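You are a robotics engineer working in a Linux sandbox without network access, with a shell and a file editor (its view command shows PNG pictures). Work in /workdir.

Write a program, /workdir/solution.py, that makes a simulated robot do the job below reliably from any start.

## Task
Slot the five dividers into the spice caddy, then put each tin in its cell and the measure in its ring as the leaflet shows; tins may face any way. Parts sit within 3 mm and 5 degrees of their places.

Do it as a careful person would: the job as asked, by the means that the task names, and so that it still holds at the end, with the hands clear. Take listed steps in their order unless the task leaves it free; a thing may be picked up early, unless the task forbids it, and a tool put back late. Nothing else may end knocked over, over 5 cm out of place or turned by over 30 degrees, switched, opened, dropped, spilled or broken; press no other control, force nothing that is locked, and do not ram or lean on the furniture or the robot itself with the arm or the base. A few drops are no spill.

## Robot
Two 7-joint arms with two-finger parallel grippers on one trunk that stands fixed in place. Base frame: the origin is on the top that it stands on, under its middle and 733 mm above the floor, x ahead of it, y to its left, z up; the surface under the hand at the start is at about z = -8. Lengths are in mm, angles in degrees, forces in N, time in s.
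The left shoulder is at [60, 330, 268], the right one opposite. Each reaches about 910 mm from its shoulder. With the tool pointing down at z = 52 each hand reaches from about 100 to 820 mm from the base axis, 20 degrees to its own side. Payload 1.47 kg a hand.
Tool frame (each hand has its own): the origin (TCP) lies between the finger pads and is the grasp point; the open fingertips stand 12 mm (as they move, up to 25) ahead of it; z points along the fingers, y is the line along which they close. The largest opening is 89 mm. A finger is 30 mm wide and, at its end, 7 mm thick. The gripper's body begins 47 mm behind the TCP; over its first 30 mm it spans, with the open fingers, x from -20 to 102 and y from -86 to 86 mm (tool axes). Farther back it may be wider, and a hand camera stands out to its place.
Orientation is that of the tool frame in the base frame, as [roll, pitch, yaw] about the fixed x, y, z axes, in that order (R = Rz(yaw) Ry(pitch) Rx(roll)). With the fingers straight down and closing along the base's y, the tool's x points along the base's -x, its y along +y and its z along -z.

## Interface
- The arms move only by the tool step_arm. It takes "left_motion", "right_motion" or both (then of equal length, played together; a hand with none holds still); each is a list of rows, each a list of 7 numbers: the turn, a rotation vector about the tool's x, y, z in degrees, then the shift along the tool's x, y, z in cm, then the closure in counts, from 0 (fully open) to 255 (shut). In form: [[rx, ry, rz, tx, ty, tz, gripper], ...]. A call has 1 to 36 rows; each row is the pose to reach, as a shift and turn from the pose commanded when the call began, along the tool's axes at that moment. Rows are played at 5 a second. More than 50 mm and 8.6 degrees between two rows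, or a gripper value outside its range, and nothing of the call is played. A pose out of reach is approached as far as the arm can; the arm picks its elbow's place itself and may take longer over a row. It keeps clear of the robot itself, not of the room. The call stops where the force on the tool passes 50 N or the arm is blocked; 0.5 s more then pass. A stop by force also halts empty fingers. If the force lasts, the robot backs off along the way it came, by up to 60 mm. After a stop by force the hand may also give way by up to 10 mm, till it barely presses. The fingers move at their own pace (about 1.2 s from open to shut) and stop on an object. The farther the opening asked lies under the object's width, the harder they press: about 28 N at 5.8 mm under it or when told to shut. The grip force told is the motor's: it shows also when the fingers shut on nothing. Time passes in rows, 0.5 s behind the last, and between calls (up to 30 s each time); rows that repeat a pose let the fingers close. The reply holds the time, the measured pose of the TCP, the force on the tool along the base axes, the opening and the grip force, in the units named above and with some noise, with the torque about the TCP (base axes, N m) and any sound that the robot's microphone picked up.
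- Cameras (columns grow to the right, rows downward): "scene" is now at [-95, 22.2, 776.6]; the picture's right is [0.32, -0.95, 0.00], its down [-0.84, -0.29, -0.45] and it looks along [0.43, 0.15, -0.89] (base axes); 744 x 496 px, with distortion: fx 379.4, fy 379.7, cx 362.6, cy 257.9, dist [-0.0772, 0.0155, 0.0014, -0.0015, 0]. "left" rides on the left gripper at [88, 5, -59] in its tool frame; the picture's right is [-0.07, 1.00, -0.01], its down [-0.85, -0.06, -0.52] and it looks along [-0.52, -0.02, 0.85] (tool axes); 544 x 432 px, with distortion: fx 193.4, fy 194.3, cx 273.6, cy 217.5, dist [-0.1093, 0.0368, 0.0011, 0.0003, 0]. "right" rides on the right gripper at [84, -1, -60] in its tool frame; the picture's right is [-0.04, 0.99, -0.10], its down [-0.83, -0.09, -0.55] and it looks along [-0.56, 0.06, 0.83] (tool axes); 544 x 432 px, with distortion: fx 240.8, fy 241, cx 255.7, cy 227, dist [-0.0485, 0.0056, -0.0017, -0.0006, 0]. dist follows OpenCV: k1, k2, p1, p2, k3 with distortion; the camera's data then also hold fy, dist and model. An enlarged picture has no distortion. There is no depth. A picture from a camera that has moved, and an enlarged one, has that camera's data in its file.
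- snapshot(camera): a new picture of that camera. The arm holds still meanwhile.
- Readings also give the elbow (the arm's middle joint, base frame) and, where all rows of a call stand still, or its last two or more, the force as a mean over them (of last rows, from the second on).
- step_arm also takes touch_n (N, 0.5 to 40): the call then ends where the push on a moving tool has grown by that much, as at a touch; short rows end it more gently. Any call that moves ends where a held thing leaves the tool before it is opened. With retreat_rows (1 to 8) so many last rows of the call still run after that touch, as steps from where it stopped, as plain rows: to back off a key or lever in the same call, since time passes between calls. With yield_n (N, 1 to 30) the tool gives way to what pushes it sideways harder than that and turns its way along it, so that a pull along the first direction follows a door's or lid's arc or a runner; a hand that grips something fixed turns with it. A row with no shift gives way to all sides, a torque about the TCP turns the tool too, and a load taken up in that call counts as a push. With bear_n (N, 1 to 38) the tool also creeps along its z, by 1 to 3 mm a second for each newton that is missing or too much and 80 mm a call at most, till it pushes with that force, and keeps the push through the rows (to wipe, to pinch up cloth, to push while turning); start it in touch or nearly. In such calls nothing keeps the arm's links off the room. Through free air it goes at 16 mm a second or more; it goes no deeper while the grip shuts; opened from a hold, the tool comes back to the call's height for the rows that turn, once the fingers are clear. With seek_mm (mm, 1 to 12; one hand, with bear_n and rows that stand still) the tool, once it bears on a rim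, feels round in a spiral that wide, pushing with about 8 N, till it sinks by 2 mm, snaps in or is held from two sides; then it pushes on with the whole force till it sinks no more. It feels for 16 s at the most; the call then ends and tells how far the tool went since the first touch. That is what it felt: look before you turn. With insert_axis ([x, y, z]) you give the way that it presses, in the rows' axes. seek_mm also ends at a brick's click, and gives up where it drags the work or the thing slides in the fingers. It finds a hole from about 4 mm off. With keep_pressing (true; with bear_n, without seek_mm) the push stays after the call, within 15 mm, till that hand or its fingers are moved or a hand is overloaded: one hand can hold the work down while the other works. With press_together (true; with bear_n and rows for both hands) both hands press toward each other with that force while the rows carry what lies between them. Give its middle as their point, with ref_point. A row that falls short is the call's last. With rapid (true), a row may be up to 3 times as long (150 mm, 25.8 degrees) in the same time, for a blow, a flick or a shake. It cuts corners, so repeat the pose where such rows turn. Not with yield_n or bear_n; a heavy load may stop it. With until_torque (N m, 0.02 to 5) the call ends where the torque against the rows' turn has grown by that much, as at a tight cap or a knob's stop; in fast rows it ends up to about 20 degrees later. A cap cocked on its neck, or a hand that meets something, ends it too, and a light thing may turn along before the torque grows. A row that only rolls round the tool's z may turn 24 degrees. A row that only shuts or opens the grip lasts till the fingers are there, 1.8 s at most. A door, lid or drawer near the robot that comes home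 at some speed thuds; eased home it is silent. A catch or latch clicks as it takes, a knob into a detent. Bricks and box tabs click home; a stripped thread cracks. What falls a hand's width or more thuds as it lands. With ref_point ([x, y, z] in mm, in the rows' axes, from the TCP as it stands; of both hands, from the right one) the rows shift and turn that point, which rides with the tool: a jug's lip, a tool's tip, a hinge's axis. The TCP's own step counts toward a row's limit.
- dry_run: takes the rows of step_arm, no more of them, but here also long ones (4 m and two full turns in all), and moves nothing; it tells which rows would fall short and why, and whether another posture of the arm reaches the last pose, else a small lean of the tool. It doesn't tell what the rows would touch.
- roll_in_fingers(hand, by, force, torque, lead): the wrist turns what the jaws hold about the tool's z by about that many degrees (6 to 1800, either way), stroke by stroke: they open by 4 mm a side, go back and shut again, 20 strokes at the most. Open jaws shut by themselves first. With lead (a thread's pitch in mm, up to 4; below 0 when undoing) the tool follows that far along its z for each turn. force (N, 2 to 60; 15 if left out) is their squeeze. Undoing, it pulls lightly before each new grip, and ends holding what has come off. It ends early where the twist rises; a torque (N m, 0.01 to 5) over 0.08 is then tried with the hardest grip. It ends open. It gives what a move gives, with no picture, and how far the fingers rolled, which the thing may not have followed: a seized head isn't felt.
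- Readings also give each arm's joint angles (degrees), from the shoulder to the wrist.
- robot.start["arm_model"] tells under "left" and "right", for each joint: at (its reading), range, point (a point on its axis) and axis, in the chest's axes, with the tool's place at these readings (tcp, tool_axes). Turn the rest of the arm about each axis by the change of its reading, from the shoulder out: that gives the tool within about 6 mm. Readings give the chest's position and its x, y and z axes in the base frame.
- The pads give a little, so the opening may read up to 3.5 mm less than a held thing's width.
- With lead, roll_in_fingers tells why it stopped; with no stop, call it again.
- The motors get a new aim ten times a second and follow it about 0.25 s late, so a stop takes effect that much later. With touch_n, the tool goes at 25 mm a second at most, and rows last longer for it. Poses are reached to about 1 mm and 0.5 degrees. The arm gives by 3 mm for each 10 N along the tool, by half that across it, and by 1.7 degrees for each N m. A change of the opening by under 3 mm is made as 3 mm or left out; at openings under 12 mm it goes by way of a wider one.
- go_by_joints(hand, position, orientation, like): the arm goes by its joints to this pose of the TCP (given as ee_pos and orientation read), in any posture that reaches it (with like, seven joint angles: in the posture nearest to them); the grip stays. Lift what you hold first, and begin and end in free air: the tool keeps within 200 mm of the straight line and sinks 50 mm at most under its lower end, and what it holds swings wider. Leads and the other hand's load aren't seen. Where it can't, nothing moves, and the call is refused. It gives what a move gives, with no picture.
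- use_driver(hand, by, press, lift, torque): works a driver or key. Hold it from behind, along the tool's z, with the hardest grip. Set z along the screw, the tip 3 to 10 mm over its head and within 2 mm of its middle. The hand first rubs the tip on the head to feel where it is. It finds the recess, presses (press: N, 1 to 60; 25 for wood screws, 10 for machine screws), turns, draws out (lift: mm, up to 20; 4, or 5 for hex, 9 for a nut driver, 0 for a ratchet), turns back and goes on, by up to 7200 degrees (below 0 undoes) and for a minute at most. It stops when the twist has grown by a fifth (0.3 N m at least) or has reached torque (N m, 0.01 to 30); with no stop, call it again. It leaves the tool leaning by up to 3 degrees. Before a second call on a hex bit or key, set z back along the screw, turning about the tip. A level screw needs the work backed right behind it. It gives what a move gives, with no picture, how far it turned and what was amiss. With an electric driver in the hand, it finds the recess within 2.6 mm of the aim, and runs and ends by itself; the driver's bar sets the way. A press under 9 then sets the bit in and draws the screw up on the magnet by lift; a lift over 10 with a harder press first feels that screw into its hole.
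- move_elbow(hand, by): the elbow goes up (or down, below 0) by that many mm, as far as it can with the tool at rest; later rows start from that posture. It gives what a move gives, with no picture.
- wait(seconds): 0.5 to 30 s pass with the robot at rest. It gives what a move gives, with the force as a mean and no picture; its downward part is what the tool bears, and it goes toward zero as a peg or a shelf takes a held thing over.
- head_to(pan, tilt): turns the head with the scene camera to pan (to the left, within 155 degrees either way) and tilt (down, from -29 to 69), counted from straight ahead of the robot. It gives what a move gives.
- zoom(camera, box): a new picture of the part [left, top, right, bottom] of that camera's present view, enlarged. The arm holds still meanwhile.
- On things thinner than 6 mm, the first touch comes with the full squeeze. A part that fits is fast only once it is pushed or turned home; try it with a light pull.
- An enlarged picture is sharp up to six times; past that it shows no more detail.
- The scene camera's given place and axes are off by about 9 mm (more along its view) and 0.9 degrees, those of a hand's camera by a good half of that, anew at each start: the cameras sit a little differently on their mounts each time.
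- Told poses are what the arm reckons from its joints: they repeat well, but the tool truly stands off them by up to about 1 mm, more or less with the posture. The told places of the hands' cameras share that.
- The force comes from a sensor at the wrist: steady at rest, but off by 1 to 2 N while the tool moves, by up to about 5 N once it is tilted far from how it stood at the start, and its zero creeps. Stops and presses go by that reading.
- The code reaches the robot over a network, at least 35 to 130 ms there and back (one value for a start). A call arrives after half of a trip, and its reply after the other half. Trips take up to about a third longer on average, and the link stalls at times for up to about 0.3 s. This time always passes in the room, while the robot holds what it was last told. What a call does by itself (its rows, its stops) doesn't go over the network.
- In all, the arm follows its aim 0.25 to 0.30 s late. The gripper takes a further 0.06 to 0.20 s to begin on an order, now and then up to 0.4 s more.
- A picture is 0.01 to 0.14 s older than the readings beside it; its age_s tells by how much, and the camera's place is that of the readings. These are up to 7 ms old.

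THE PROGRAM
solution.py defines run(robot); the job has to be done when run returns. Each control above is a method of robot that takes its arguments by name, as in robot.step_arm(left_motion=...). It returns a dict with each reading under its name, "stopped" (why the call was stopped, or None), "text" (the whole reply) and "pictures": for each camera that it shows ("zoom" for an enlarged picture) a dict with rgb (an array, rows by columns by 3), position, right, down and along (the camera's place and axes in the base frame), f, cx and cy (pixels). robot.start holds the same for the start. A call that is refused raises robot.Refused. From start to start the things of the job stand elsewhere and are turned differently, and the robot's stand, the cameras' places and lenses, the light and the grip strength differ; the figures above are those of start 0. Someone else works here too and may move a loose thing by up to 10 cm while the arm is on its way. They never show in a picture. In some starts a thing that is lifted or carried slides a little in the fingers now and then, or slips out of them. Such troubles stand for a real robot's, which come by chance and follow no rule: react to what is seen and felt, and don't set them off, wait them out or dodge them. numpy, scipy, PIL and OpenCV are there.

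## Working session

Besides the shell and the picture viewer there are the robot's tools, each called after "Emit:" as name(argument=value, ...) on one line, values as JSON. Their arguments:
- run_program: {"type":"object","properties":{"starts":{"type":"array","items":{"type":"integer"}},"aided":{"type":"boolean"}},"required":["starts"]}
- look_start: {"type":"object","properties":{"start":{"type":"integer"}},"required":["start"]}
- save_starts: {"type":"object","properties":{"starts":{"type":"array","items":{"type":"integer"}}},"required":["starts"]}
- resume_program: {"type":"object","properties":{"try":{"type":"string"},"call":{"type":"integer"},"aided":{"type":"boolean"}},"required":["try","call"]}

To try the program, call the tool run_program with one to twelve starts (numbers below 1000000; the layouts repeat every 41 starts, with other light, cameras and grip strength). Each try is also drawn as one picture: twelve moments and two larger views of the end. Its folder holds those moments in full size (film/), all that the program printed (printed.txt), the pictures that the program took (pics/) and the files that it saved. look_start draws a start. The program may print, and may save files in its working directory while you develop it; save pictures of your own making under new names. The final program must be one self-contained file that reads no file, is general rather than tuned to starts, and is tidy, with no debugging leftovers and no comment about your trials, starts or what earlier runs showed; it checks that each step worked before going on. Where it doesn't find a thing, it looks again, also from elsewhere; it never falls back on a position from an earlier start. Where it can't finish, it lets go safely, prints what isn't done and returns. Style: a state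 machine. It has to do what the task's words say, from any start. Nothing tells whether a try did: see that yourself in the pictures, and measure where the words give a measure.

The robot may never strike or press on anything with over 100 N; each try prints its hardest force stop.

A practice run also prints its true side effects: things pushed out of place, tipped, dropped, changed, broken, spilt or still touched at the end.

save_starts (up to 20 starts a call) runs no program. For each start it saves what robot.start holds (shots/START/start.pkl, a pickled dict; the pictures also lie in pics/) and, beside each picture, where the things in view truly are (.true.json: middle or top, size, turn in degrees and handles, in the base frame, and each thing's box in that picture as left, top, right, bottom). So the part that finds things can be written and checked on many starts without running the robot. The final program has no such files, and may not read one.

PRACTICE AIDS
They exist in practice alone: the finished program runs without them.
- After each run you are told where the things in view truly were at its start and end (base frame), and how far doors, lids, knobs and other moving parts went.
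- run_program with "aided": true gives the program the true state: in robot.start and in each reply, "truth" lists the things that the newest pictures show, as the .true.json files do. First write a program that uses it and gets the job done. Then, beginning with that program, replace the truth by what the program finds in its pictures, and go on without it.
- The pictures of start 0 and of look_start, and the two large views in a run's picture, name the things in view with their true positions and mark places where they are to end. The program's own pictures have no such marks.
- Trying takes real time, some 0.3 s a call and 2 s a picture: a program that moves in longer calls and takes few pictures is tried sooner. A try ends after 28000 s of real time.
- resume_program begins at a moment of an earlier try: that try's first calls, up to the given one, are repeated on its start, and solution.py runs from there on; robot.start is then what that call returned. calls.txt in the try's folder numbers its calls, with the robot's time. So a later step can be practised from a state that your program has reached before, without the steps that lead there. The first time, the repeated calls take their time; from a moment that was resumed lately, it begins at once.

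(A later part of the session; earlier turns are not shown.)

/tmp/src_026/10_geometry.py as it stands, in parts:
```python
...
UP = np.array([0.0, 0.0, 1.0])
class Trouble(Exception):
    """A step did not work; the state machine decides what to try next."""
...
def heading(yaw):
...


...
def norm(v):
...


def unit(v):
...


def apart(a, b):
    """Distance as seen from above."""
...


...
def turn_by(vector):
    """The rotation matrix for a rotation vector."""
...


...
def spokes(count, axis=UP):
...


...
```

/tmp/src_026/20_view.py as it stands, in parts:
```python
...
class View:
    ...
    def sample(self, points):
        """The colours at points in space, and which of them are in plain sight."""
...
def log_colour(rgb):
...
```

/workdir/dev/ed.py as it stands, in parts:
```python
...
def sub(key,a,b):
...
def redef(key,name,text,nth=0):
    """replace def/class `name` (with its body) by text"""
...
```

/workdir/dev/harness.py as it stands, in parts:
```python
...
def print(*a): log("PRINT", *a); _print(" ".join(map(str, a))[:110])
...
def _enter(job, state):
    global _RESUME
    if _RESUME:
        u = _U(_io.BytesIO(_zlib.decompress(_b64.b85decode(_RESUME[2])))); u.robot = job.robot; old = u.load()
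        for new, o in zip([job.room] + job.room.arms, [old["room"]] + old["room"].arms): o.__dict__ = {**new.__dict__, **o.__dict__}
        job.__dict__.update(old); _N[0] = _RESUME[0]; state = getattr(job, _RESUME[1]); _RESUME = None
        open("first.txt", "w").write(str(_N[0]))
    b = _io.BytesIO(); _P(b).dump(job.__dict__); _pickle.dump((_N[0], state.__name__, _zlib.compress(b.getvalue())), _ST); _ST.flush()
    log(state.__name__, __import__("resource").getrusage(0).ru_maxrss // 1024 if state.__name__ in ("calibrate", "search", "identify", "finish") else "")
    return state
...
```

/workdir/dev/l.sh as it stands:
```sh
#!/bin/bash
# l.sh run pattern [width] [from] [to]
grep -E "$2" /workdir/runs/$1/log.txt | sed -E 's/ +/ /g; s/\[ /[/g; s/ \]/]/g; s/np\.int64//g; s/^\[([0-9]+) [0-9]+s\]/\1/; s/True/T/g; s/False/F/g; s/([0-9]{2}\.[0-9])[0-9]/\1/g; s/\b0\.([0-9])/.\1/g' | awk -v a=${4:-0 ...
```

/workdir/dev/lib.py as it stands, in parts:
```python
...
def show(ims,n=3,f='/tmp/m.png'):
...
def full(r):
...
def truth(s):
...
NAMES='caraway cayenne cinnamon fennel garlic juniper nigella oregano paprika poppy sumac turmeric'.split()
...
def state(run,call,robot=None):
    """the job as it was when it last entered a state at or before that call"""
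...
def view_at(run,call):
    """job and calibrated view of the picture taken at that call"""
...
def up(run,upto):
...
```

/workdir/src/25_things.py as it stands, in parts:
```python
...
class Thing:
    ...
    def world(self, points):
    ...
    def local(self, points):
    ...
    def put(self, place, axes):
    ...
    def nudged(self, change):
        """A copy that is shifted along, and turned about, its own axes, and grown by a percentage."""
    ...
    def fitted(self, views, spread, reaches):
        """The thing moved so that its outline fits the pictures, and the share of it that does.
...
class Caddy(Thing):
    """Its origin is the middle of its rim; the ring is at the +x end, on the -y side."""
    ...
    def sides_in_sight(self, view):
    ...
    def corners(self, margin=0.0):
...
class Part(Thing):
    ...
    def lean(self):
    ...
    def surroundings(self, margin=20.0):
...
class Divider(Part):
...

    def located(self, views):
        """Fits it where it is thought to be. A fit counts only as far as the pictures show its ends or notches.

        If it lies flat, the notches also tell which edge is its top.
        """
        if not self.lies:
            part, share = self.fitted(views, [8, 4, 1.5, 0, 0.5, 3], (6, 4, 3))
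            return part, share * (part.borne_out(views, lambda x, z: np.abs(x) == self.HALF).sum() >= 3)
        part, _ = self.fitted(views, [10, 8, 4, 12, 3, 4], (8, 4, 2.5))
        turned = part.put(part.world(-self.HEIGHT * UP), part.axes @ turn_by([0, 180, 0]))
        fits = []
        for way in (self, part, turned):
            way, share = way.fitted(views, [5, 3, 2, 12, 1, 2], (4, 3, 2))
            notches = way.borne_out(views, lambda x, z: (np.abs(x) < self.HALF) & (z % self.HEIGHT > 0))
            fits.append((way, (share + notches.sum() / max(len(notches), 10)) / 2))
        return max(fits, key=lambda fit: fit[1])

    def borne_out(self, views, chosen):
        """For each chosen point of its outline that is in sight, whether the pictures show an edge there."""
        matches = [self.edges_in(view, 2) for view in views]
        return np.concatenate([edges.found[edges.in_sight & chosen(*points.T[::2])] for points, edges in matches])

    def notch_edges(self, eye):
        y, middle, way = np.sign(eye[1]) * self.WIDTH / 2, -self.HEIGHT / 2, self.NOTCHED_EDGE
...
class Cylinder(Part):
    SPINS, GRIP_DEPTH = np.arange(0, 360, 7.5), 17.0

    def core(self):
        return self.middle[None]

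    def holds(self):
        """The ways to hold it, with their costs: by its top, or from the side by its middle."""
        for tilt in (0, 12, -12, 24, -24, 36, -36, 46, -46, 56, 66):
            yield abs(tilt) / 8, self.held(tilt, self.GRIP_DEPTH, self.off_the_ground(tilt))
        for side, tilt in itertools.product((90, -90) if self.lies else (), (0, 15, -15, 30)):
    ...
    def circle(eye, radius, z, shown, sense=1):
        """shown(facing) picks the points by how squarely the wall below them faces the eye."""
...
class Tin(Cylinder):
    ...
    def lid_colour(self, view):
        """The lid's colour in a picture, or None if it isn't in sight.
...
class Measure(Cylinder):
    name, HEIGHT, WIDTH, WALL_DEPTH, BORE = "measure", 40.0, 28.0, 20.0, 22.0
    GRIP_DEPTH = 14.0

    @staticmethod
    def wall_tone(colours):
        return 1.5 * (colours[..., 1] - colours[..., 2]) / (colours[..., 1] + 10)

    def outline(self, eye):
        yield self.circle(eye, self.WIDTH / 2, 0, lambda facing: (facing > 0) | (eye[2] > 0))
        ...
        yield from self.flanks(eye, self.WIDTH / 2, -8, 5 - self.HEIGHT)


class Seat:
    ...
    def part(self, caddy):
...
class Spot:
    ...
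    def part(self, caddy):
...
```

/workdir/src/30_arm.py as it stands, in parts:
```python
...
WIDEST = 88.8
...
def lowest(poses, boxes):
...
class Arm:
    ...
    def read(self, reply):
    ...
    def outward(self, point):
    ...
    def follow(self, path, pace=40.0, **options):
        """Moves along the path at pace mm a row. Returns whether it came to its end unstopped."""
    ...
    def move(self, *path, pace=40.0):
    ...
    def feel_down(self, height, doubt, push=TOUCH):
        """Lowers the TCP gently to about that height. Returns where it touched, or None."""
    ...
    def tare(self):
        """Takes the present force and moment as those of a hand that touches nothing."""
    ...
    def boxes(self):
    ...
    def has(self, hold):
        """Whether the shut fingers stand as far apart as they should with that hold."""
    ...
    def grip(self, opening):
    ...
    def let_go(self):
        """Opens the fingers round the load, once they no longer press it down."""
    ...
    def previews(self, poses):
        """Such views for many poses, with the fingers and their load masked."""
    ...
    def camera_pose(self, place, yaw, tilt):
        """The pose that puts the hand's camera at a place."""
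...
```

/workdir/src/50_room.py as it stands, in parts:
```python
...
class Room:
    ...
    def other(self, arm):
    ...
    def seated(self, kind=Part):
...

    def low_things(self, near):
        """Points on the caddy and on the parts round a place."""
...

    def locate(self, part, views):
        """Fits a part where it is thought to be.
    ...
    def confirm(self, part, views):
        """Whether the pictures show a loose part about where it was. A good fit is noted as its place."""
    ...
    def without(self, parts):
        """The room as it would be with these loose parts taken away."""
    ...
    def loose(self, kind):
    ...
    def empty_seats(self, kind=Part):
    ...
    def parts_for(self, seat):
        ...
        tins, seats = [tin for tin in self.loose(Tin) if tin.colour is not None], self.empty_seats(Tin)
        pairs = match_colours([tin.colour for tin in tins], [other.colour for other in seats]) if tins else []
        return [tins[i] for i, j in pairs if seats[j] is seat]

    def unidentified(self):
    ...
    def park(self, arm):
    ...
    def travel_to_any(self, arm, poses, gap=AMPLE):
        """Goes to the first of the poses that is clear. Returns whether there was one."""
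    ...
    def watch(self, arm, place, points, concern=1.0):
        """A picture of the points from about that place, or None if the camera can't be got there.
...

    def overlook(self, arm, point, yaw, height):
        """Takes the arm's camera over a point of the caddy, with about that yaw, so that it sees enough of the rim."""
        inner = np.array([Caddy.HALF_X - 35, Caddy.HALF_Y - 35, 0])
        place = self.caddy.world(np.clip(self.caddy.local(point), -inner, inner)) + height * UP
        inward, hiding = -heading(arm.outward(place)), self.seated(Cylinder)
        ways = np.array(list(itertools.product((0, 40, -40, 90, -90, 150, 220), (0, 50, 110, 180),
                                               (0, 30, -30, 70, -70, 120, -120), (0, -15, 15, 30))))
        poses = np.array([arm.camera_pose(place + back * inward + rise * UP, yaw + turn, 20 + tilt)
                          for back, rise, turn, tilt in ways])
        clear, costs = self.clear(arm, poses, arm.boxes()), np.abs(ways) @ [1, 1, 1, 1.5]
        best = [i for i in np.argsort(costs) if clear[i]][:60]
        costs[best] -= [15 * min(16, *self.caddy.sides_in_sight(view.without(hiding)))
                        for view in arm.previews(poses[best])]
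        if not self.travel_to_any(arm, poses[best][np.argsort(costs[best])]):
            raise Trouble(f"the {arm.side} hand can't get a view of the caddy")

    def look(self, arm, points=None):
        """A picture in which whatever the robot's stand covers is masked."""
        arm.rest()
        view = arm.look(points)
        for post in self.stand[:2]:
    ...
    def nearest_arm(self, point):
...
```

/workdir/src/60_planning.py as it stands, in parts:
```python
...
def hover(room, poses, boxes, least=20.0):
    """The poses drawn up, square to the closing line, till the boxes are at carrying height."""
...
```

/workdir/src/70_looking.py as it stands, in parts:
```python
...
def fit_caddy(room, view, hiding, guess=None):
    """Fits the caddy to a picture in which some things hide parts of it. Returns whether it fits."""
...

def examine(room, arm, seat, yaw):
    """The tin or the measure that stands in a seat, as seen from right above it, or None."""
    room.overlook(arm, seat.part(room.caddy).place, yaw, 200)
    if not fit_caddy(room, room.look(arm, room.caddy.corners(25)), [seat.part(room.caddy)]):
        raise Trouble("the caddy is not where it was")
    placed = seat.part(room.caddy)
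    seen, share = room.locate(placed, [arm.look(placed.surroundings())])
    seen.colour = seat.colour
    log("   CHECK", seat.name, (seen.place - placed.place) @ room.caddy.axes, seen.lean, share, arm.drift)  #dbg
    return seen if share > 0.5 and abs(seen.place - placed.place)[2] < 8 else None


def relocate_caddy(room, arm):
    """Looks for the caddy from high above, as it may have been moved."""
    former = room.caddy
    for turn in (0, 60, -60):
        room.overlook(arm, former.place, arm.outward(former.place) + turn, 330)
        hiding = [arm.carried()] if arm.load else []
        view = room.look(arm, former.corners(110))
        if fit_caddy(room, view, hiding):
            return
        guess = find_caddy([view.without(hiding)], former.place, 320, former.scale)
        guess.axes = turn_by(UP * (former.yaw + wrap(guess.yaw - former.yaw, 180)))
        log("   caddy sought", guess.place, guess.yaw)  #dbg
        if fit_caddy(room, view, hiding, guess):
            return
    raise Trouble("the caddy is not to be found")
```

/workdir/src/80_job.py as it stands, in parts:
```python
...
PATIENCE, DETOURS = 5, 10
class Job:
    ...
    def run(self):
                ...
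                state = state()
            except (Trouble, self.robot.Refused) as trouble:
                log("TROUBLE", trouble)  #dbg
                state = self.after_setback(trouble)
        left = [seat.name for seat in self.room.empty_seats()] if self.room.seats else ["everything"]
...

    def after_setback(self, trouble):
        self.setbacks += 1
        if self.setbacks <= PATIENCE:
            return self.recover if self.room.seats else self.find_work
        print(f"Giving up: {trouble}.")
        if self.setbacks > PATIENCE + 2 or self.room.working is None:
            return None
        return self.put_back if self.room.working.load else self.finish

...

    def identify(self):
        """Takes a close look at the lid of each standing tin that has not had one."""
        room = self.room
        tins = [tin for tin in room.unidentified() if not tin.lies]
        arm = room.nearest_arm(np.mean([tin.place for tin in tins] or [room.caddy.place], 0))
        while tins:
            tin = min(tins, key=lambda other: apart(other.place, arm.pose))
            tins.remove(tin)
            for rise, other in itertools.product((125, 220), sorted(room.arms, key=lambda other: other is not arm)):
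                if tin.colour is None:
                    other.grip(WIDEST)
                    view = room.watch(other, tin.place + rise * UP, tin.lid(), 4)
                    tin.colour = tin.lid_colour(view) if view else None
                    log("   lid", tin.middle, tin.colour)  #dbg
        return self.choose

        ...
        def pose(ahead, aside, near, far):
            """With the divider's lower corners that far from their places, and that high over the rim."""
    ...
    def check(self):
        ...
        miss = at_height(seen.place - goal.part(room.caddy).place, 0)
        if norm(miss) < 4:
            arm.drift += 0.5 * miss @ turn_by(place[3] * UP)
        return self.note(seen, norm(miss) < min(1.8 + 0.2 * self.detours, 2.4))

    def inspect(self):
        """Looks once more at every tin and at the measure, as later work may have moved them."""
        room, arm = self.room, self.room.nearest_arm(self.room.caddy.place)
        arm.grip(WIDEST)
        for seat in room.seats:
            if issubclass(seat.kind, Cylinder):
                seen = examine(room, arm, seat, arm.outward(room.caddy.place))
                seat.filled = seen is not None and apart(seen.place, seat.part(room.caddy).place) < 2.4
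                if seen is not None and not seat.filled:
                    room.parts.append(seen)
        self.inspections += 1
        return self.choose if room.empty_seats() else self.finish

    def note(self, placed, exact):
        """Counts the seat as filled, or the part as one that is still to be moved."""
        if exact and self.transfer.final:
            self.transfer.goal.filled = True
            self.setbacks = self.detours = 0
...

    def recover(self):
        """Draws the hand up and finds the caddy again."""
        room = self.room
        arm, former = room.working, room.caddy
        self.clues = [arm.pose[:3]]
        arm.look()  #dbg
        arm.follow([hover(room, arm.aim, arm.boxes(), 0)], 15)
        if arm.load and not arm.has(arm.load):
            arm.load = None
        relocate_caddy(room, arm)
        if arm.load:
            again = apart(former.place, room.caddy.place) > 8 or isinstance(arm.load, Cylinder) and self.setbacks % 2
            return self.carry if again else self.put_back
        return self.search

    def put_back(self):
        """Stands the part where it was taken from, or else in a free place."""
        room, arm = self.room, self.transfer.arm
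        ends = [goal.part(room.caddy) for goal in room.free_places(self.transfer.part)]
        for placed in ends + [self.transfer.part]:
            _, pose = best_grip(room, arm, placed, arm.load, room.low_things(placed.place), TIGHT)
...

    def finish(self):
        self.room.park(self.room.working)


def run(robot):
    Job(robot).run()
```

View /tmp/m.png

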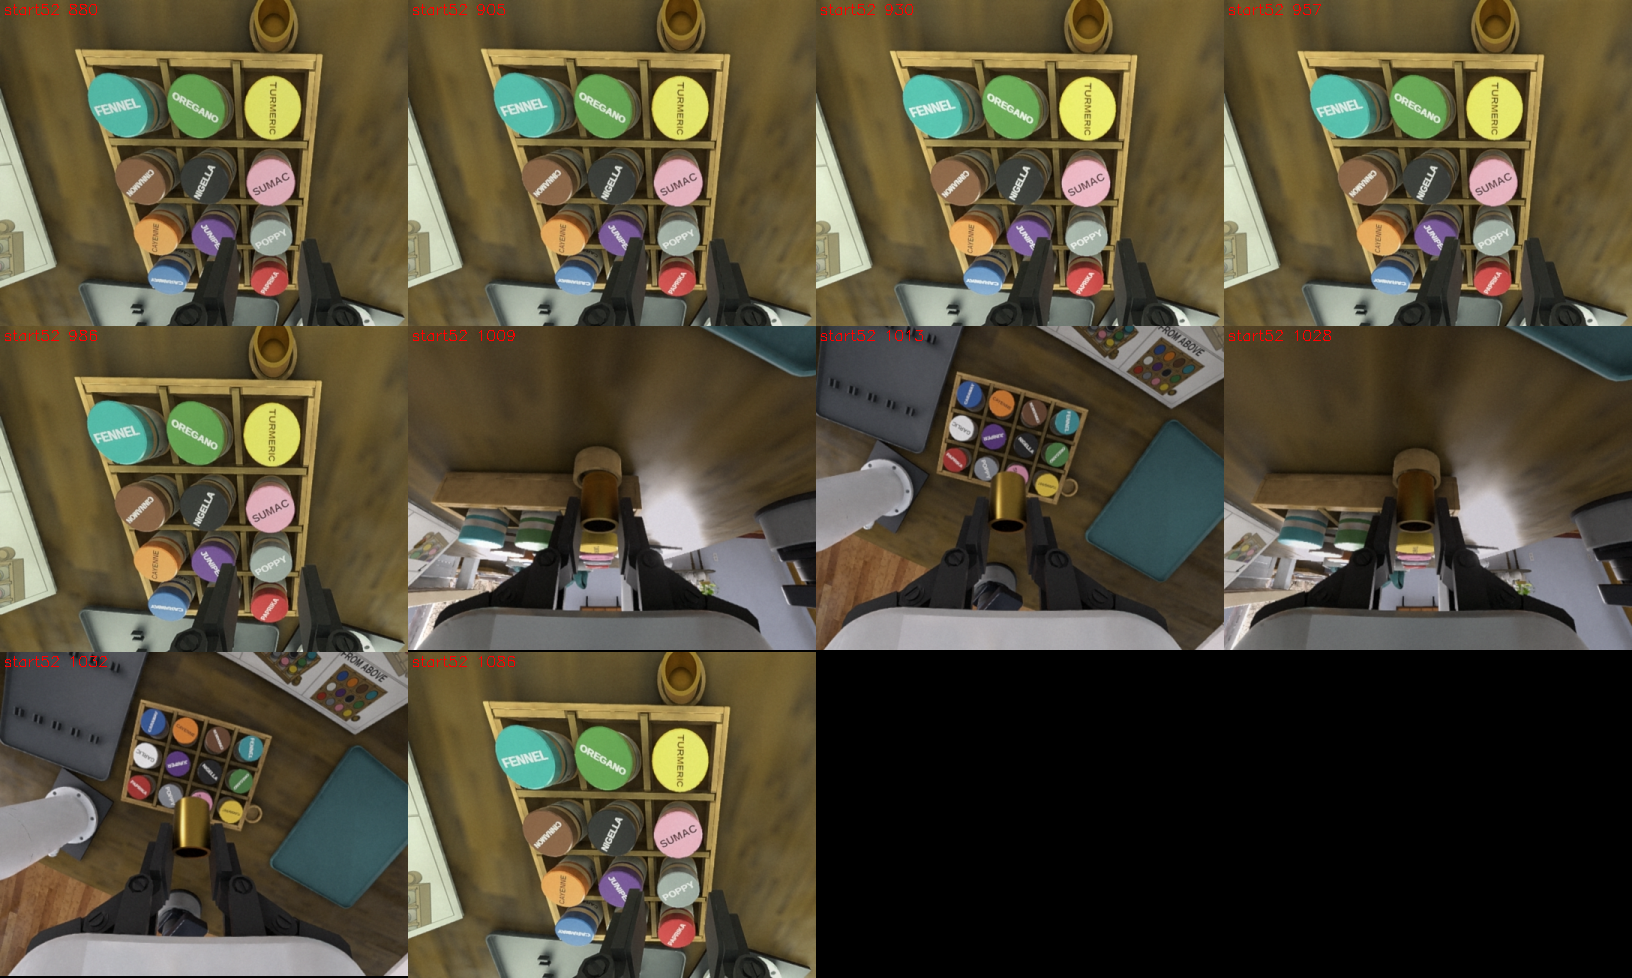

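```bash
cd /workdir && dev/l.sh 033_start52 "." 200 1105 1125; tail -14 runs/033_start52/calls.txt | cut -c1-200; ls runs/033_start52/film
```

```text
1105 stopped left stopped in row 10 (left hand): the force on the tool changed by as much as was asked; the commanded pose now lies on the row's line, as far along as t [296.5 -1.5 64.1 -69.6 -25.5 .1
1105 set_down 
1105 work .0 F 10.9 [-.1 -.2 -.8] [-.03 -.01 -.01]
1106 work 1.8 T 10.7 [-2.2 .7 -5.] [-.03 .02 .01]
1108 work 3.6 T 10.6 [-1.1 1. -6.9] [-.14 .05 -0.]
1110 stopped left stopped in row 10 (left hand): the force on the tool changed by as much as was asked; the commanded pose now lies on the row's line, as far along as t [293.6 -1.5 63.8 -69.4 -25.8 .1
1110 work 5.4 F 10.6 [-.2 .1 -.9] [-.05 -.09 -0.]
1110 TROUBLE the measure did not go down into its place
1110 PRINT Giving up: the measure did not go down into its place.
1110 put_back 
1116 stopped left stopped in row 10 (left hand): the force on the tool changed by as much as was asked; the commanded pose now lies on the row's line, as far along as t [226.4 337.3 45.3 .1 -25.5 0.] 
1116 put back [.52 -.32 -3.83 .1 0. 0.] T
1118 finish 199
1119 PRINT Not done: measure
1119 real 2147.3 cpu 151.8
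1106 1627.7 s step_arm
1107 1631.1 s step_arm
1108 1634.3 s step_arm
1109 1635.4 s step_arm
1110 1638.1 s step_arm
1111 1640.2 s go_by_joints
1112 1641.3 s wait
1113 1644.5 s step_arm
1114 1647.8 s step_arm
1115 1651.0 s step_arm
1116 1653.6 s step_arm
1117 1654.8 s step_arm
1118 1656.7 s step_arm
1119 1659.2 s go_by_joints
00_0s.png
01_49s.png
02_97s.png
03_160s.png
04_249s.png
05_386s.png
06_589s.png
07_727s.png
08_898s.png
09_1107s.png
10_1363s.png
11_1659s.png
```

View /workdir/runs/033_start52/film.png

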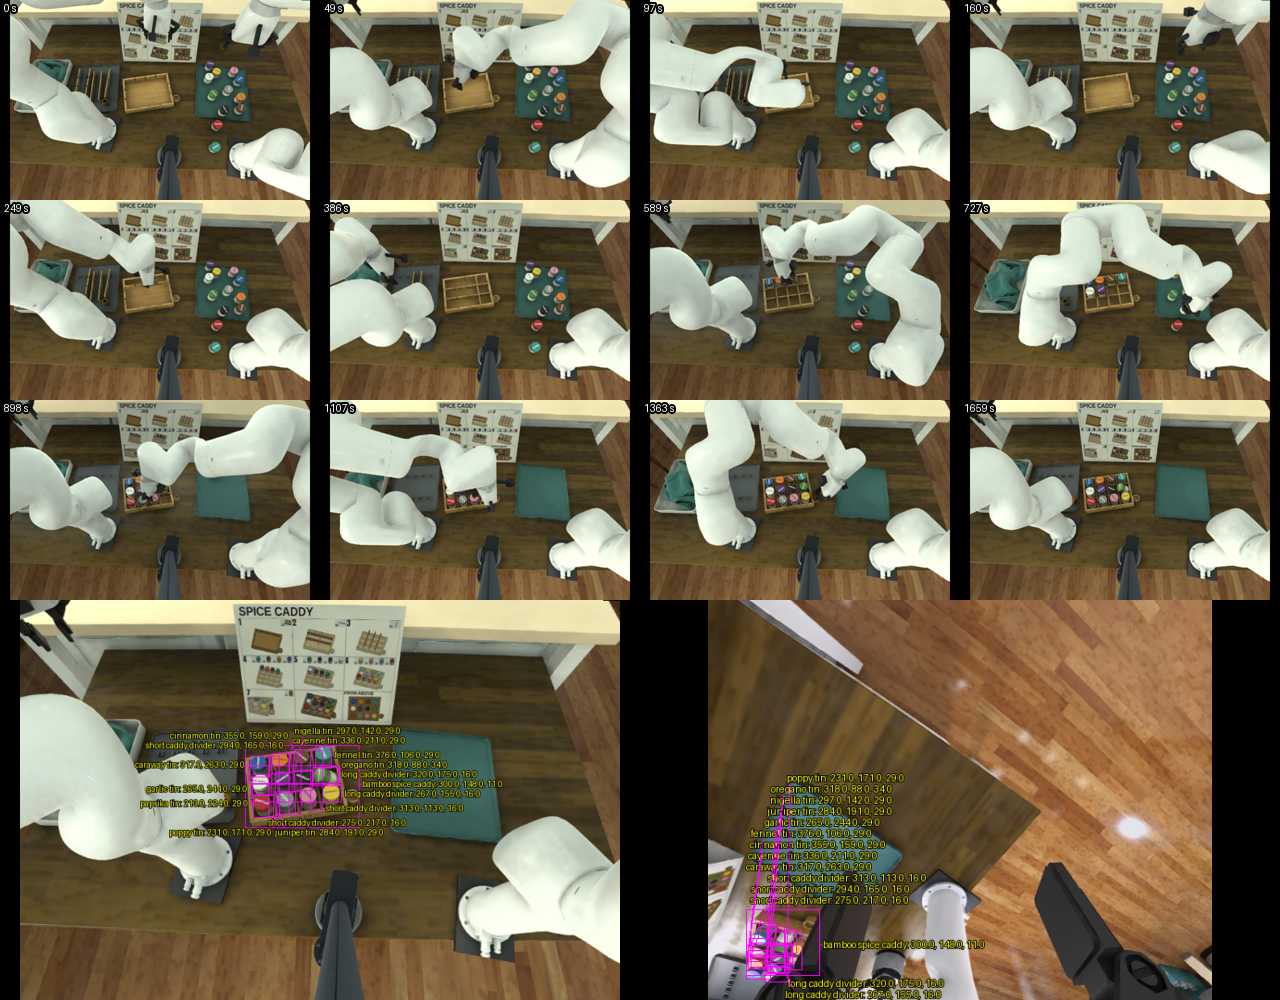

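```bash
cd /workdir && cat > /tmp/a.py <<'E'
exec(open('/workdir/dev/lib.py').read())
log=lambda *a:None
for s in range(41):
    T=truth(s); m=[t for t in T if 'measure' in t['name']]
    if m: 
        c=[t for t in T if t['name'].startswith('bamboo')]; k=c[0]['size'][0]/300 if c else 0
        print(s,round(k,3),m[0]['size'],m[0]['foot_top_z'])
        if s>12: break
for run in ['033_start87','033_start88','033_start55','033_start58','033_start59','026_start19','026_start21']:
    calls=[int(l[1:].split()[0]) for l in open(f'/workdir/runs/{run}/log.txt') if 'CHECK measure' in l]
    for c in calls[-2:]:
        job,arm,v0=view_at(run,c-1); _,_,v=view_at(run,c)
        room=job.room; seat=room.seats[-1]
        fit_caddy(room,v0,[seat.part(room.caddy)])
        placed=seat.part(room.caddy); placed.hidden_below=room.caddy.place[2]+6
        s2,sh2=max((placed.nudged(np.r_[x,0,0,0,0,0,2]).fitted([v],[5,5,0,0,0,0,5],(3,1.6,1)) for x in (-2,0,2)),key=lambda f:f[1])
        print(run,c,arm.side,placed.local(s2.place),round(s2.scale/placed.scale,3),round(sh2,2),placed.local(v.place),unit(placed.place-v.place)@v.axes)
E
python3 /tmp/a.py;  grep -h -B0 -A12 "PLAN measure" runs/033_start{87,88,55,58,59}/log.txt | grep -E "grip|close" | cut -c1-100;  for r in 87 88 55 58 59; do grep -h -A40 "PLAN measure" runs/033_start$r/log.txt | grep -E "   down|in hand" | cut -c1-100; done
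```

```text
033_start87 696 right [0.58 0.06 0.  ] 1.027 0.97 [-54.85  -1.21 175.72] [ 0.04 -0.49  0.87]
033_start87 751 left [ 0.26 -0.09  0.  ] 1.026 0.99 [-52.01   6.74 187.47] [-0.04 -0.37  0.93]
033_start88 689 left [-1.12  0.25  0.  ] 1.027 0.99 [-56.95   2.76 189.79] [ 0.06 -0.47  0.88]
033_start88 742 left [-1.19  0.82  0.  ] 1.03 0.96 [-51.01   3.52 189.32] [-0.23 -0.19  0.95]
033_start55 698 right [1.55 0.23 0.  ] 1.029 0.97 [-48.24  -1.72 175.74] [-0.01  0.01  1.  ]
033_start55 751 right [1.33 0.19 0.  ] 1.027 0.97 [-48.6    2.89 175.67] [-0.2  -0.08  0.98]
033_start58 717 right [ 0.77 -0.    0.  ] 1.027 0.97 [-48.64   3.08 189.41] [-0.11  0.    0.99]
033_start58 770 right [ 0.14 -0.29  0.  ] 1.028 0.97 [-56.27   5.48 188.66] [-0.2  -0.36  0.91]
033_start59 829 right [0.08 0.05 0.  ] 1.031 0.97 [-52.74   3.55 177.92] [ 0.04 -0.53  0.85]
033_start59 882 right [0.03 0.47 0.  ] 1.031 0.99 [-50.22   1.22 178.24] [-0.21 -0.36  0.91]
026_start19 782 right [ 1.47 -0.27  0.  ] 1.028 0.99 [-44.37   2.63 174.28] [-0.01  0.07  1.  ]
026_start19 835 right [ 1.15 -0.15  0.  ] 1.029 0.97 [-49.71   9.3  174.75] [-0.23 -0.03  0.97]
026_start21 765 right [ 0.83 -0.32  0.  ] 1.027 0.96 [-48.71  -0.   186.57] [-0.06  0.02  1.  ]
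026_start21 818 right [ 0.93 -0.51  0.  ] 1.027 0.96 [-49.04   0.11 185.86] [-0.1   0.02  0.99]
[673 922s]    close [-0.54 -1.08  0.67] 0.0 0.98
[676 927s]    grip 29.6 29.03 [ 0.7   0.21  0.12 -0.1   0.1   0.  ] [ 0.  -0.1  1.1]
[668 944s]    close [ 0.97 -0.21  0.72] 0.0 1.0
[671 949s]    grip 28.0 28.17 [ 0.22  0.02  0.    0.    0.1  -0.  ] [ 0.  -0.2  1. ]
[677 939s]    close [ 0.8  -0.5   0.66] 0.0 1.0
[680 944s]    grip 28.8 28.63 [-0.19 -0.29  0.34 -0.2   0.2   0.1 ] [-0.8  0.3  1.3]
[696 974s]    close [-0.92 -0.19  0.93] 0.0 1.0
[699 981s]    grip 27.2 26.79 [-0.7   0.36 -0.46 -0.   -0.   -0.1 ] [0.3 0.  0.8]
[716 987s]    close [-0.65 -0.11  0.85] 0.0 0.98
[719 992s]    grip 29.2 29.03 [ 0.23  0.08  0.76 -0.1   0.    0.  ] [-0.2  0.7  1.2]
[808 1091s]    close [0.48 0.38 0.6 ] 0.0 0.96
[811 1096s]    grip 29.2 29.03 [ 0.07  0.52 -0.44  0.   -0.1  -0.1 ] [ 0.  -0.3  0.5]
[681 936s]    in hand [1.19 0.37 1.08] [-0.   -0.01 -0.  ] 0.98 29.6 [-0.2  0.1  0.1]
[690 954s]    down [ 2.05 -0.14  2.99  0.12 -0.09 -0.1 ]
[676 956s]    in hand [ 0.26 -0.15  0.03] [0.  0.8 0. ] 1.0 28.0 [0.1 0.  0.5]
[683 967s]    down [ 0.47  0.27  1.57  0.06 -0.1   0.  ]
[685 951s]    in hand [ 0.34 -0.32 -0.34] [-0.    0.57 -0.  ] 1.0 28.8 [0.2 0.4 0.6]
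[692 962s]    down [ 1.12 -0.24  1.55 -0.03  0.33  0.1 ]
[704 989s]    in hand [1.38 0.16 1.4 ] [-0.    0.55  0.  ] 0.98 27.2 [0.  0.  0.6]
[711 1003s]    down [0.7  0.46 1.63 0.07 0.15 0.  ]
[724 999s]    in hand [1.14 0.35 0.09] [-0.    0.39 -0.  ] 0.98 29.2 [0.  0.4 0. ]
[731 1013s]    down [ 0.64  0.3   1.43  0.15 -0.09  0.2 ]
[816 1103s]    in hand [-0.47  0.22 -0.17] [-0.    0.16 -0.  ] 0.97 29.2 [-0.2 -0.3 -0.4]
[823 1113s]    down [ 0.67  1.34  1.56 -0.04  0.14  0.  ]
```

```bash
cd /workdir && cat > /tmp/a.py <<'E'
exec(open('/workdir/dev/lib.py').read())
log=lambda *a:None
class C(Measure):
    def outline(s,eye):
        yield s.circle(eye, s.R, 0, lambda facing: np.full(36,True), s.sense)
for run in ['033_start87','033_start88','033_start55','033_start58','033_start59','026_start19']:
    calls=[int(l[1:].split()[0]) for l in open(f'/workdir/runs/{run}/log.txt') if 'CHECK' in l][-13:]
    V=[view_at(run,c-1)[2] for c in calls]+[view_at(run,calls[-1])[2]]
    job=state(run,9999); room=job.room; placed=room.seats[-1].part(room.caddy); placed.hidden_below=room.caddy.place[2]+6
    V=[v.without([t for t in room.seated(Tin)]) for v in V]
    s2,sh=placed.nudged(np.r_[0,0,1.5,0,0,0,2]).fitted(V,[5,5,5,0,0,0,5],(3,1.6,1))
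    o=[]
    for R,sense in((14,1),(11,-1)):
        c=C(s2.place,s2.axes,s2.scale); c.R=R; c.sense=sense; c2,_=c.fitted(V[-1:],[1,1,0,0,0,0,5],(1.6,1)); o.append(round(2*R*c2.scale/placed.scale,2))
    t=room.seats[-2].part(room.caddy); t.hidden_below=room.caddy.place[2]+16
    t2,sh2=t.fitted([view_at(run,c-1)[2] for c in calls],[5,5,5,0,0,0,5],(3,1.6,1))
    print(run,placed.local(s2.place),round(s2.scale/placed.scale,3),round(sh,2),o,'tin',t.local(t2.place),round(t2.scale/t.scale,3))
E
python3 /tmp/a.py; grep -h -A30 "PLAN tin" runs/033_start55/log.txt | grep -E "grip|  down" | cut -c1-70 | head -12
```

```text
033_start87 [ 0.89 -0.02 -0.77] 1.021 0.86 [np.float64(28.56), np.float64(22.95)] tin [ 1.1  -0.19 -0.62] 1.004
033_start88 [-1.11  0.58  0.54] 1.018 0.93 [np.float64(28.44), np.float64(22.87)] tin [0.3  0.12 0.51] 0.996
033_start55 [ 1.21 -0.08  0.27] 1.018 0.96 [np.float64(28.43), np.float64(22.87)] tin [-0.14  0.5   0.3 ] 1.0
033_start58 [ 0.52 -0.37 -0.05] 1.022 0.97 [np.float64(28.51), np.float64(22.93)] tin [-0.38 -0.5  -0.08] 1.001
033_start59 [-0.05  0.37  0.92] 1.022 0.99 [np.float64(28.44), np.float64(22.88)] tin [-0.01 -0.09  0.84] 0.997
026_start19 [ 0.79 -0.67  0.49] 1.017 0.91 [np.float64(28.43), np.float64(22.88)] tin [-0.03  0.09  0.64] 0.994
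[341 513s]    grip 45.3 45.5 [ 0.06 -0.02 -0.12  0.1   0.   -0.  ] [-0
[354 529s]    down [-0.05 -0.43  0.81  0.15 -0.02  0.1 ]
[367 543s]    grip 45.3 45.5 [ 0.28  0.28  0.29  0.    0.2  -0.  ] [0.
[381 561s]    down [ 0.26 -0.07  0.09  0.11  0.08  0.  ]
[396 581s]    grip 45.0 45.5 [0.05 0.6  0.89 0.   0.1  0.1 ] [-0.2  0.
[410 598s]    down [ 0.57 -0.24  0.15 -0.03  0.19  0.1 ]
[423 613s]    grip 44.3 45.5 [ 0.34 -0.37  0.08 -0.1   0.1  -0.1 ] [-0
[437 630s]    down [ 0.44 -0.54  0.71  0.   -0.06 -0.  ]
[453 652s]    grip 45.3 45.5 [ 0.18 -0.58 -0.07 -0.1   0.   -0.1 ] [-0
[467 668s]    down [ 0.83  0.13  0.89  0.11 -0.05 -0.  ]
[481 685s]    grip 44.3 45.5 [ 0.15 -0.63 -0.07 -0.2   0.    0.2 ] [-0
[494 702s]    down [ 0.22  0.14  0.41  0.11 -0.05 -0.1 ]
```

```bash
cd /workdir && cat > /tmp/a.py <<'E'
exec(open('/workdir/dev/lib.py').read())
log=lambda *a:None
def traits(colours):
    tones = log_colour(np.array(colours)); hues = tones - tones.mean(1, keepdims=True)
    return np.c_[hues / np.sqrt(norm(hues)[:, None] + 0.15), 0.6 * tones.max(1)]
ims=[]
for run in sorted(os.path.basename(r) for r in glob.glob('/workdir/runs/02[2-6]_*')+glob.glob('/workdir/runs/033_*')):
    L=open(f'/workdir/runs/{run}/log.txt').read().split('] inspect')
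    if len(L)<2: continue
    calls=[int(l[1:].split()[0]) for l in L[1].splitlines() if 'CHECK tin' in l][:12]
    if len(calls)<12: continue
    seen=[];P=[]
    try:
      for i,c in enumerate(calls):
        job,arm,v=view_at(run,c); seat=job.room.seats[5+i]; seen.append(seat.part(job.room.caddy).lid_colour(v)); P.append(seat.colour)
    except Exception as e: print(run,e); continue
    if any(s is None for s in seen): print(run,'none',[i for i,s in enumerate(seen) if s is None]); continue
    C=norm(traits(seen)[:,None]-traits(P))**2; r,c=linear_sum_assignment(C); best=C[r,c].sum(); m=[]
    for i,k in zip(r,c):
        C2=C.copy(); C2[i,k]=9; a,b=linear_sum_assignment(C2); m.append((float(round(C2[a,b].sum()-best,3)),NAMES[k]))
    print(run,(r==c).all(),round(best,3),sorted(m)[:4:2])
    ims.append(np.kron(np.array([seen,P,np.zeros((12,3))]),np.ones((22,40,1)))[:50])
show(ims,2)
E
python3 /tmp/a.py
```

```text
023_start15 True 0.298 [(0.118, 'cayenne'), (0.181, 'garlic')]
023_start22 True 0.73 [(0.152, 'cayenne'), (0.207, 'garlic')]
023_start38 True 0.161 [(0.154, 'garlic'), (0.162, 'cayenne')]
023_start40 True 0.41 [(0.044, 'cayenne'), (0.114, 'garlic')]
026_start19 True 0.659 [(0.109, 'cayenne'), (0.165, 'garlic')]
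026_start21 True 0.267 [(0.107, 'cayenne'), (0.211, 'garlic')]
026_start23 True 0.413 [(0.143, 'cayenne'), (0.241, 'garlic')]
026_start24 True 0.135 [(0.125, 'cayenne'), (0.174, 'garlic')]
026_start26 True 0.608 [(0.081, 'cayenne'), (0.097, 'garlic')]
033_start52 True 0.174 [(0.109, 'cayenne'), (0.16, 'garlic')]
033_start55 True 0.394 [(0.107, 'cayenne'), (0.156, 'garlic')]
033_start58 False 0.358 [(0.107, 'cayenne'), (0.266, 'caraway')]
033_start59 True 0.491 [(0.103, 'cayenne'), (0.176, 'garlic')]
033_start87 True 0.107 [(0.09, 'cayenne'), (0.196, 'garlic')]
033_start88 True 0.6 [(0.134, 'cayenne'), (0.236, 'garlic')]
```

```bash
cd /workdir && cat dev/ed.py; cat src/10_geometry.py | head -40
```

```text
"""helpers for editing the sources"""
import re,glob
def _file(key): return glob.glob(f'/workdir/src/{key}*.py')[0]
def sub(key,a,b):
    f=_file(key); s=open(f).read(); assert s.count(a)==1,(s.count(a),a); open(f,'w').write(s.replace(a,b))
def redef(key,name,text,nth=0):
    """replace def/class `name` (with its body) by text"""
    f=_file(key); L=open(f).read().split('\n')
    i=[k for k,l in enumerate(L) if re.match(rf'\s*(def|class) {name}\b',l)][nth]
    ind=len(L[i])-len(L[i].lstrip()); j=i+1
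    while j<len(L) and (not L[j].strip() or len(L[j])-len(L[j].lstrip())>ind): j+=1
    while not L[j-1].strip(): j-=1
    if text.strip(): L[i:j]=text.strip('\n').split('\n')
    else: del L[i-1:j+(ind==0)]
    open(f,'w').write('\n'.join(L))
"""Assembles the spice caddy: five dividers, then twelve tins, then the measure.

Lengths are in mm and angles in degrees, in the robot's base frame. A tool pose is
[x, y, z, yaw, tilt, roll]: yaw is the bearing of the hand's camera side, tilt swings
the fingers toward that side, and roll swings them along their closing line.
"""
import copy
import itertools
from collections import namedtuple
from contextlib import suppress

import cv2
import numpy as np
from scipy import ndimage
from scipy.optimize import least_squares, linear_sum_assignment
from scipy.spatial import cKDTree
from scipy.spatial.transform import Rotation

UP = np.array([0.0, 0.0, 1.0])


class Trouble(Exception):
    """A step did not work; the state machine decides what to try next."""


# ---------------------------------------------------------------- geometry

def wrap(angle, period=360.0):
    return (angle + period / 2) % period - period / 2


def heading(yaw):
    a = np.radians(yaw)
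    return np.stack([np.cos(a), np.sin(a), np.zeros_like(a)], -1)


def bearing(v):
    v = np.asarray(v)
    return np.degrees(np.arctan2(v[..., 1], v[..., 0]))
```

```bash
cd /workdir && cat > /tmp/e.py <<'E'
exec(open('/workdir/dev/ed.py').read())
sub('25','"measure", 40.0, 28.0, 20.0, 22.0\n    GRIP_DEPTH = 14.0','"measure", 40.0, 28.5, 20.0, 22.9\n    GRIP_DEPTH, TOLERANCE = 14.0, 3.0')
sub('25','''    SPINS, GRIP_DEPTH = np.arange(0, 360, 7.5), 17.0
''','''    """TOLERANCE is how far off the middle of its seat it may be seen to stand."""
    SPINS, GRIP_DEPTH, TOLERANCE = np.arange(0, 360, 7.5), 17.0, 2.4
''')
redef('25','located','''
    def located(self, views):
        """Fits it where it is thought to be.

        It keeps its height and stands upright unless it clearly doesn't. One picture alone can't tell a lean.
        """
        spread, reaches = [5, 5, 2, 8, 8], (6, 3, 1.6)
        if self.lies:
            return self.fitted(views, spread, reaches)
        best = self.put(self.place, np.eye(3)).fitted(views, [5, 5, 0.3], reaches)
        if len(views) == 1 and best[1] < 0.8:
            nearby = (best[0].put(best[0].place + shift, np.eye(3)) for shift in 3.5 * spokes(8))
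            best = max(best, *(guess.fitted(views, [3, 3, 0.3], (2, 1.6)) for guess in nearby), key=lambda fit: fit[1])
        tries = [(best[0], spread[:3])] if best[1] < 0.9 else []
        if len(views) > 1:
            tips = 13 * spokes(6) if best[1] < 0.8 else []
            tries += [(self, spread)] + [(best[0].nudged(np.r_[0, 0, 0, tip, 0]), spread) for tip in tips]
        for guess, freedom in tries:
            part, share = guess.fitted(views, freedom, reaches)
            if not 0 < part.lean < 4 and share > best[1] + (0.06 if best[0].lean == 0 else 0):
                best = part, share
        return best
''',1)
redef('50','overlook','''
    def overlook(self, arm, point, yaw, height):
        """Takes the arm's camera over a point of the caddy, with about that yaw, so that it sees it and the rim."""
        def merit(view):
            rim = min(16, *self.caddy.sides_in_sight(view.without(self.seated(Cylinder))))
            return 15 * rim + (0 if arm.load else 400 * view.sample(point + 35 * spokes(8))[1].mean())

        inner = np.array([Caddy.HALF_X - 35, Caddy.HALF_Y - 35, 0])
        place = self.caddy.world(np.clip(self.caddy.local(point), -inner, inner)) + height * UP
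        inward = -heading(arm.outward(place))
        ways = np.array(list(itertools.product((0, 40, -40, 90, -90, 150, 220), (0, 50, 110, 180),
                                               (0, 30, -30, 70, -70, 120, -120), (0, -15, 15, 30))))
        poses = np.array([arm.camera_pose(place + back * inward + rise * UP, yaw + turn, 20 + tilt)
                          for back, rise, turn, tilt in ways])
        clear, costs = self.clear(arm, poses, arm.boxes()), np.abs(ways) @ [1, 1, 1, 1.5]
        best = [i for i in np.argsort(costs) if clear[i]][:60]
        costs[best] -= [merit(view) for view in arm.previews(poses[best])]
        if not self.travel_to_any(arm, poses[best][np.argsort(costs[best])]):
            raise Trouble(f"the {arm.side} hand can't get a view of the caddy")
''')
redef('70','examine','''
def examine(room, arm, seat, yaw):
    """The tin or the measure that stands in a seat, as seen from right above it, or None."""
    for turn, least in ((0, 0.7), (70, 0.65), (-70, 0.55)):
        room.overlook(arm, seat.part(room.caddy).place, yaw + turn, 200)
        if not fit_caddy(room, room.look(arm, room.caddy.corners(25)), [seat.part(room.caddy)]):
            raise Trouble("the caddy is not where it was")
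        placed = seat.part(room.caddy)
        view = arm.look(placed.surroundings())
        seen, share = room.locate(placed, [view])
        log("   CHECK", seat.name, (seen.place - placed.place) @ room.caddy.axes, seen.lean, share, arm.drift)  #dbg
        if share > least and abs(seen.place - placed.place)[2] < 8:
            seen.colour = seen.lid_colour(view) if isinstance(seen, Tin) else None
            return seen
    return None


def read_lid(room, tin, arms):
    """The colour of a tin's lid from a close look, or None if the tin isn't there."""
    for rise, arm in itertools.product((125, 220), arms):
        arm.grip(WIDEST)
        view = room.watch(arm, tin.place + rise * UP, tin.surroundings(8), 4)
        colour = tin.lid_colour(view) if view else None
        if colour is not None:
            seen, share = room.locate(tin, [view])
            log("   lid", tin.middle, colour, share, tin.local(seen.place))  #dbg
            if share > 0.55 and apart(seen.place, tin.place) < 6:
                return colour
    return None
''')
sub('80','''            except (Trouble, self.robot.Refused) as trouble:''','''            except (Trouble, ValueError, self.robot.Refused) as trouble:
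                if isinstance(trouble, ValueError): log(_tb.format_exc()); print("VALUE ERROR")  #dbg''')
redef('80','after_setback','''
    def after_setback(self, trouble):
        self.setbacks += 1
        if self.setbacks == PATIENCE + 1:
            print(f"Giving up: {trouble}.")
        return self.recover if self.setbacks <= PATIENCE + 3 else None
''')
redef('80','identify','''
    def identify(self):
        """Takes a close look at the lid of each standing tin that has not had one."""
        room = self.room
        tins = [tin for tin in room.unidentified() if not tin.lies]
        arm = room.nearest_arm(np.mean([tin.place for tin in tins] or [room.caddy.place], 0))
        while tins:
            tin = min(tins, key=lambda other: apart(other.place, arm.pose))
            tins.remove(tin)
            tin.colour = read_lid(room, tin, [arm, room.other(arm)])
            if tin.colour is None:
                room.parts.remove(tin)
                raise Trouble("a tin is not where it was")
        return self.choose
''')
sub('80','''        if norm(miss) < 4:
            arm.drift += 0.5 * miss @ turn_by(place[3] * UP)
        return self.note(seen, norm(miss) < min(1.8 + 0.2 * self.detours, 2.4))''','''        if norm(miss) < 4 and isinstance(seen, Tin):
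            arm.drift = np.clip(arm.drift + 0.5 * miss @ turn_by(place[3] * UP), -2.5, 2.5)
        return self.note(seen, norm(miss) < seen.TOLERANCE - 0.2 * max(3 - self.detours, 0))''')
redef('80','inspect','''
    def inspect(self):
        """Looks once more whether the tins and the measure stand true, and each tin in its own cell."""
        room, arm, tins = self.room, self.room.nearest_arm(self.room.caddy.place), []
        arm.grip(WIDEST)
        for seat in (seat for seat in room.seats if issubclass(seat.kind, Cylinder)):
            seen = examine(room, arm, seat, arm.outward(room.caddy.place))
            if seen is None or apart(seen.place, seat.part(room.caddy).place) > seen.TOLERANCE:
                room.reopen(seat, seen)
            elif seen.colour is not None:
                tins.append((seat, seen))
        for i, j in match_colours([tin for _, tin in tins], [seat for seat, _ in tins]):
            if i != j:
                room.reopen(*tins[i])
        self.inspections += 1
        return self.identify if room.empty_seats() else self.finish
''')
sub('50','''    def low_things(self, near):''','''    def reopen(self, seat, part):
        """Counts a seat as empty again, and the part in it, if there is one, as loose."""
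        seat.filled = False
        self.parts += [part] if part else []

    def low_things(self, near):''')
sub('50','''        pairs = match_colours([tin.colour for tin in tins], [other.colour for other in seats]) if tins else []
        return [tins[i] for i, j in pairs if seats[j] is seat]''','''        return [tins[i] for i, j in match_colours(tins, seats) if seats[j] is seat]''')
redef('40','match_colours','''
def match_colours(tins, seats):
    """Pairs tins with seats by their seen and their printed colours. Returns the pairs of indices."""
    def traits(things):
        tones = log_colour(np.reshape([thing.colour for thing in things], (-1, 3)))
        hues = tones - tones.mean(1, keepdims=True)
        return np.c_[hues / np.sqrt(norm(hues)[:, None] + 0.15), 0.6 * tones.max(1)]

    return list(zip(*linear_sum_assignment(norm(traits(tins)[:, None] - traits(seats)) ** 2)))
''')
redef('80','recover','''
    def recover(self):
        """Draws the hand up. Unless the job is given up, it then finds the caddy again."""
        room, former = self.room, self.room.caddy
        arm = max(room.arms, key=lambda other: (bool(other.load), other is room.working))
        self.clues = [arm.pose[:3]]
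        arm.look()  #dbg
        arm.follow([hover(room, arm.aim, arm.boxes(), 0)], 15)
        if arm.load and not arm.has(arm.load):
            arm.load = None
        if self.setbacks > PATIENCE:
            return self.put_back if arm.load and self.setbacks == PATIENCE + 1 else self.finish
        if not room.seats:
            return self.find_work
        relocate_caddy(room, arm)
        if arm.load:
            again = apart(former.place, room.caddy.place) > 8 or isinstance(arm.load, Cylinder) and self.setbacks % 2
            return self.carry if again else self.put_back
        return self.search
''')
redef('80','finish','''
    def finish(self):
        """Takes the hands clear. What found no other place is first lowered till it rests on something."""
        room = self.room
        for arm in room.arms:
            if arm.load:
                arm.tare()
                arm.feel_down(arm.aim[2] + room.table - lowest(arm.aim, arm.boxes()), 8)
                arm.let_go()
                arm.move(hover(room, arm.aim, arm.boxes()), pace=15)
        if room.working:
            room.park(room.working)
''')
E
python3 /tmp/e.py && python3 dev/build.py && cat > /tmp/a.py <<'E'
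exec(open('/workdir/dev/lib.py').read())
log=lambda *a:None
run='033_start52'
for c in (709,763,808,856,881,906):
    job,arm,v0=view_at(run,c-1); _,_,v=view_at(run,c)
    room=job.room; seat=room.seats[-1]
    fit_caddy(room,v0,[seat.part(room.caddy)])
    placed=seat.part(room.caddy); seen,share=room.locate(placed,[v]); print(placed.local(seen.place),share)
print(match_colours([],room.seats[5:9]),match_colours([],[]))
job,arm,v=view_at('033_start58',124); t=min(job.room.parts,key=lambda p:apart(p.place,[583,236,0])); print(job.room.locate(t,[v])[1])
E
python3 /tmp/a.py; dev/l.sh 033_start58 "inspect|choose|read_leaflet|search|identify" 100 | head -4;  dev/l.sh 033_start58 "inspect" 100
```

```text
2464 lines
[0.67 1.13 0.04] 0.9285714285714286
[0.37 0.64 0.13] 0.9428571428571428
[0.15 0.04 0.1 ] 0.9047619047619048
[-1.14 -0.15  0.07] 0.9545454545454546
[-0.07 -0.24  0.1 ] 0.9069767441860465
[-7.91 -0.25 -0.06] 0.6461538461538462
[] []
0.0
86 read_leaflet 
90 search 142
118 identify 197
154 choose 
717 inspect 
```

```bash
cd /workdir && cat > /tmp/e.py <<'E'
exec(open('/workdir/dev/ed.py').read())
redef('70','read_lid','''
def read_lid(room, tin, arms):
    """The colour of a tin's lid from a close look, or None if no such look can be had."""
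    views = []
    for rise, arm in itertools.product((125, 220), arms):
        arm.grip(WIDEST)
        view = room.watch(arm, tin.place + rise * UP, tin.surroundings(8), 4)
        colour = tin.lid_colour(view) if view else None
        if colour is not None:
            views.append(view)
            log("   lid", tin.middle, colour, room.locate(tin, views)[1])  #dbg
            if room.confirm(tin, views):
                return colour
    if views:
        room.parts.remove(tin)
        raise Trouble("a tin is not where it was")
    return None
''')
sub('80','''            if tin.colour is None:
                room.parts.remove(tin)
                raise Trouble("a tin is not where it was")
''','')
E
python3 /tmp/e.py && python3 dev/build.py 033_start58:717
```

```text
resume at 717 identify 109343
2465 lines
```

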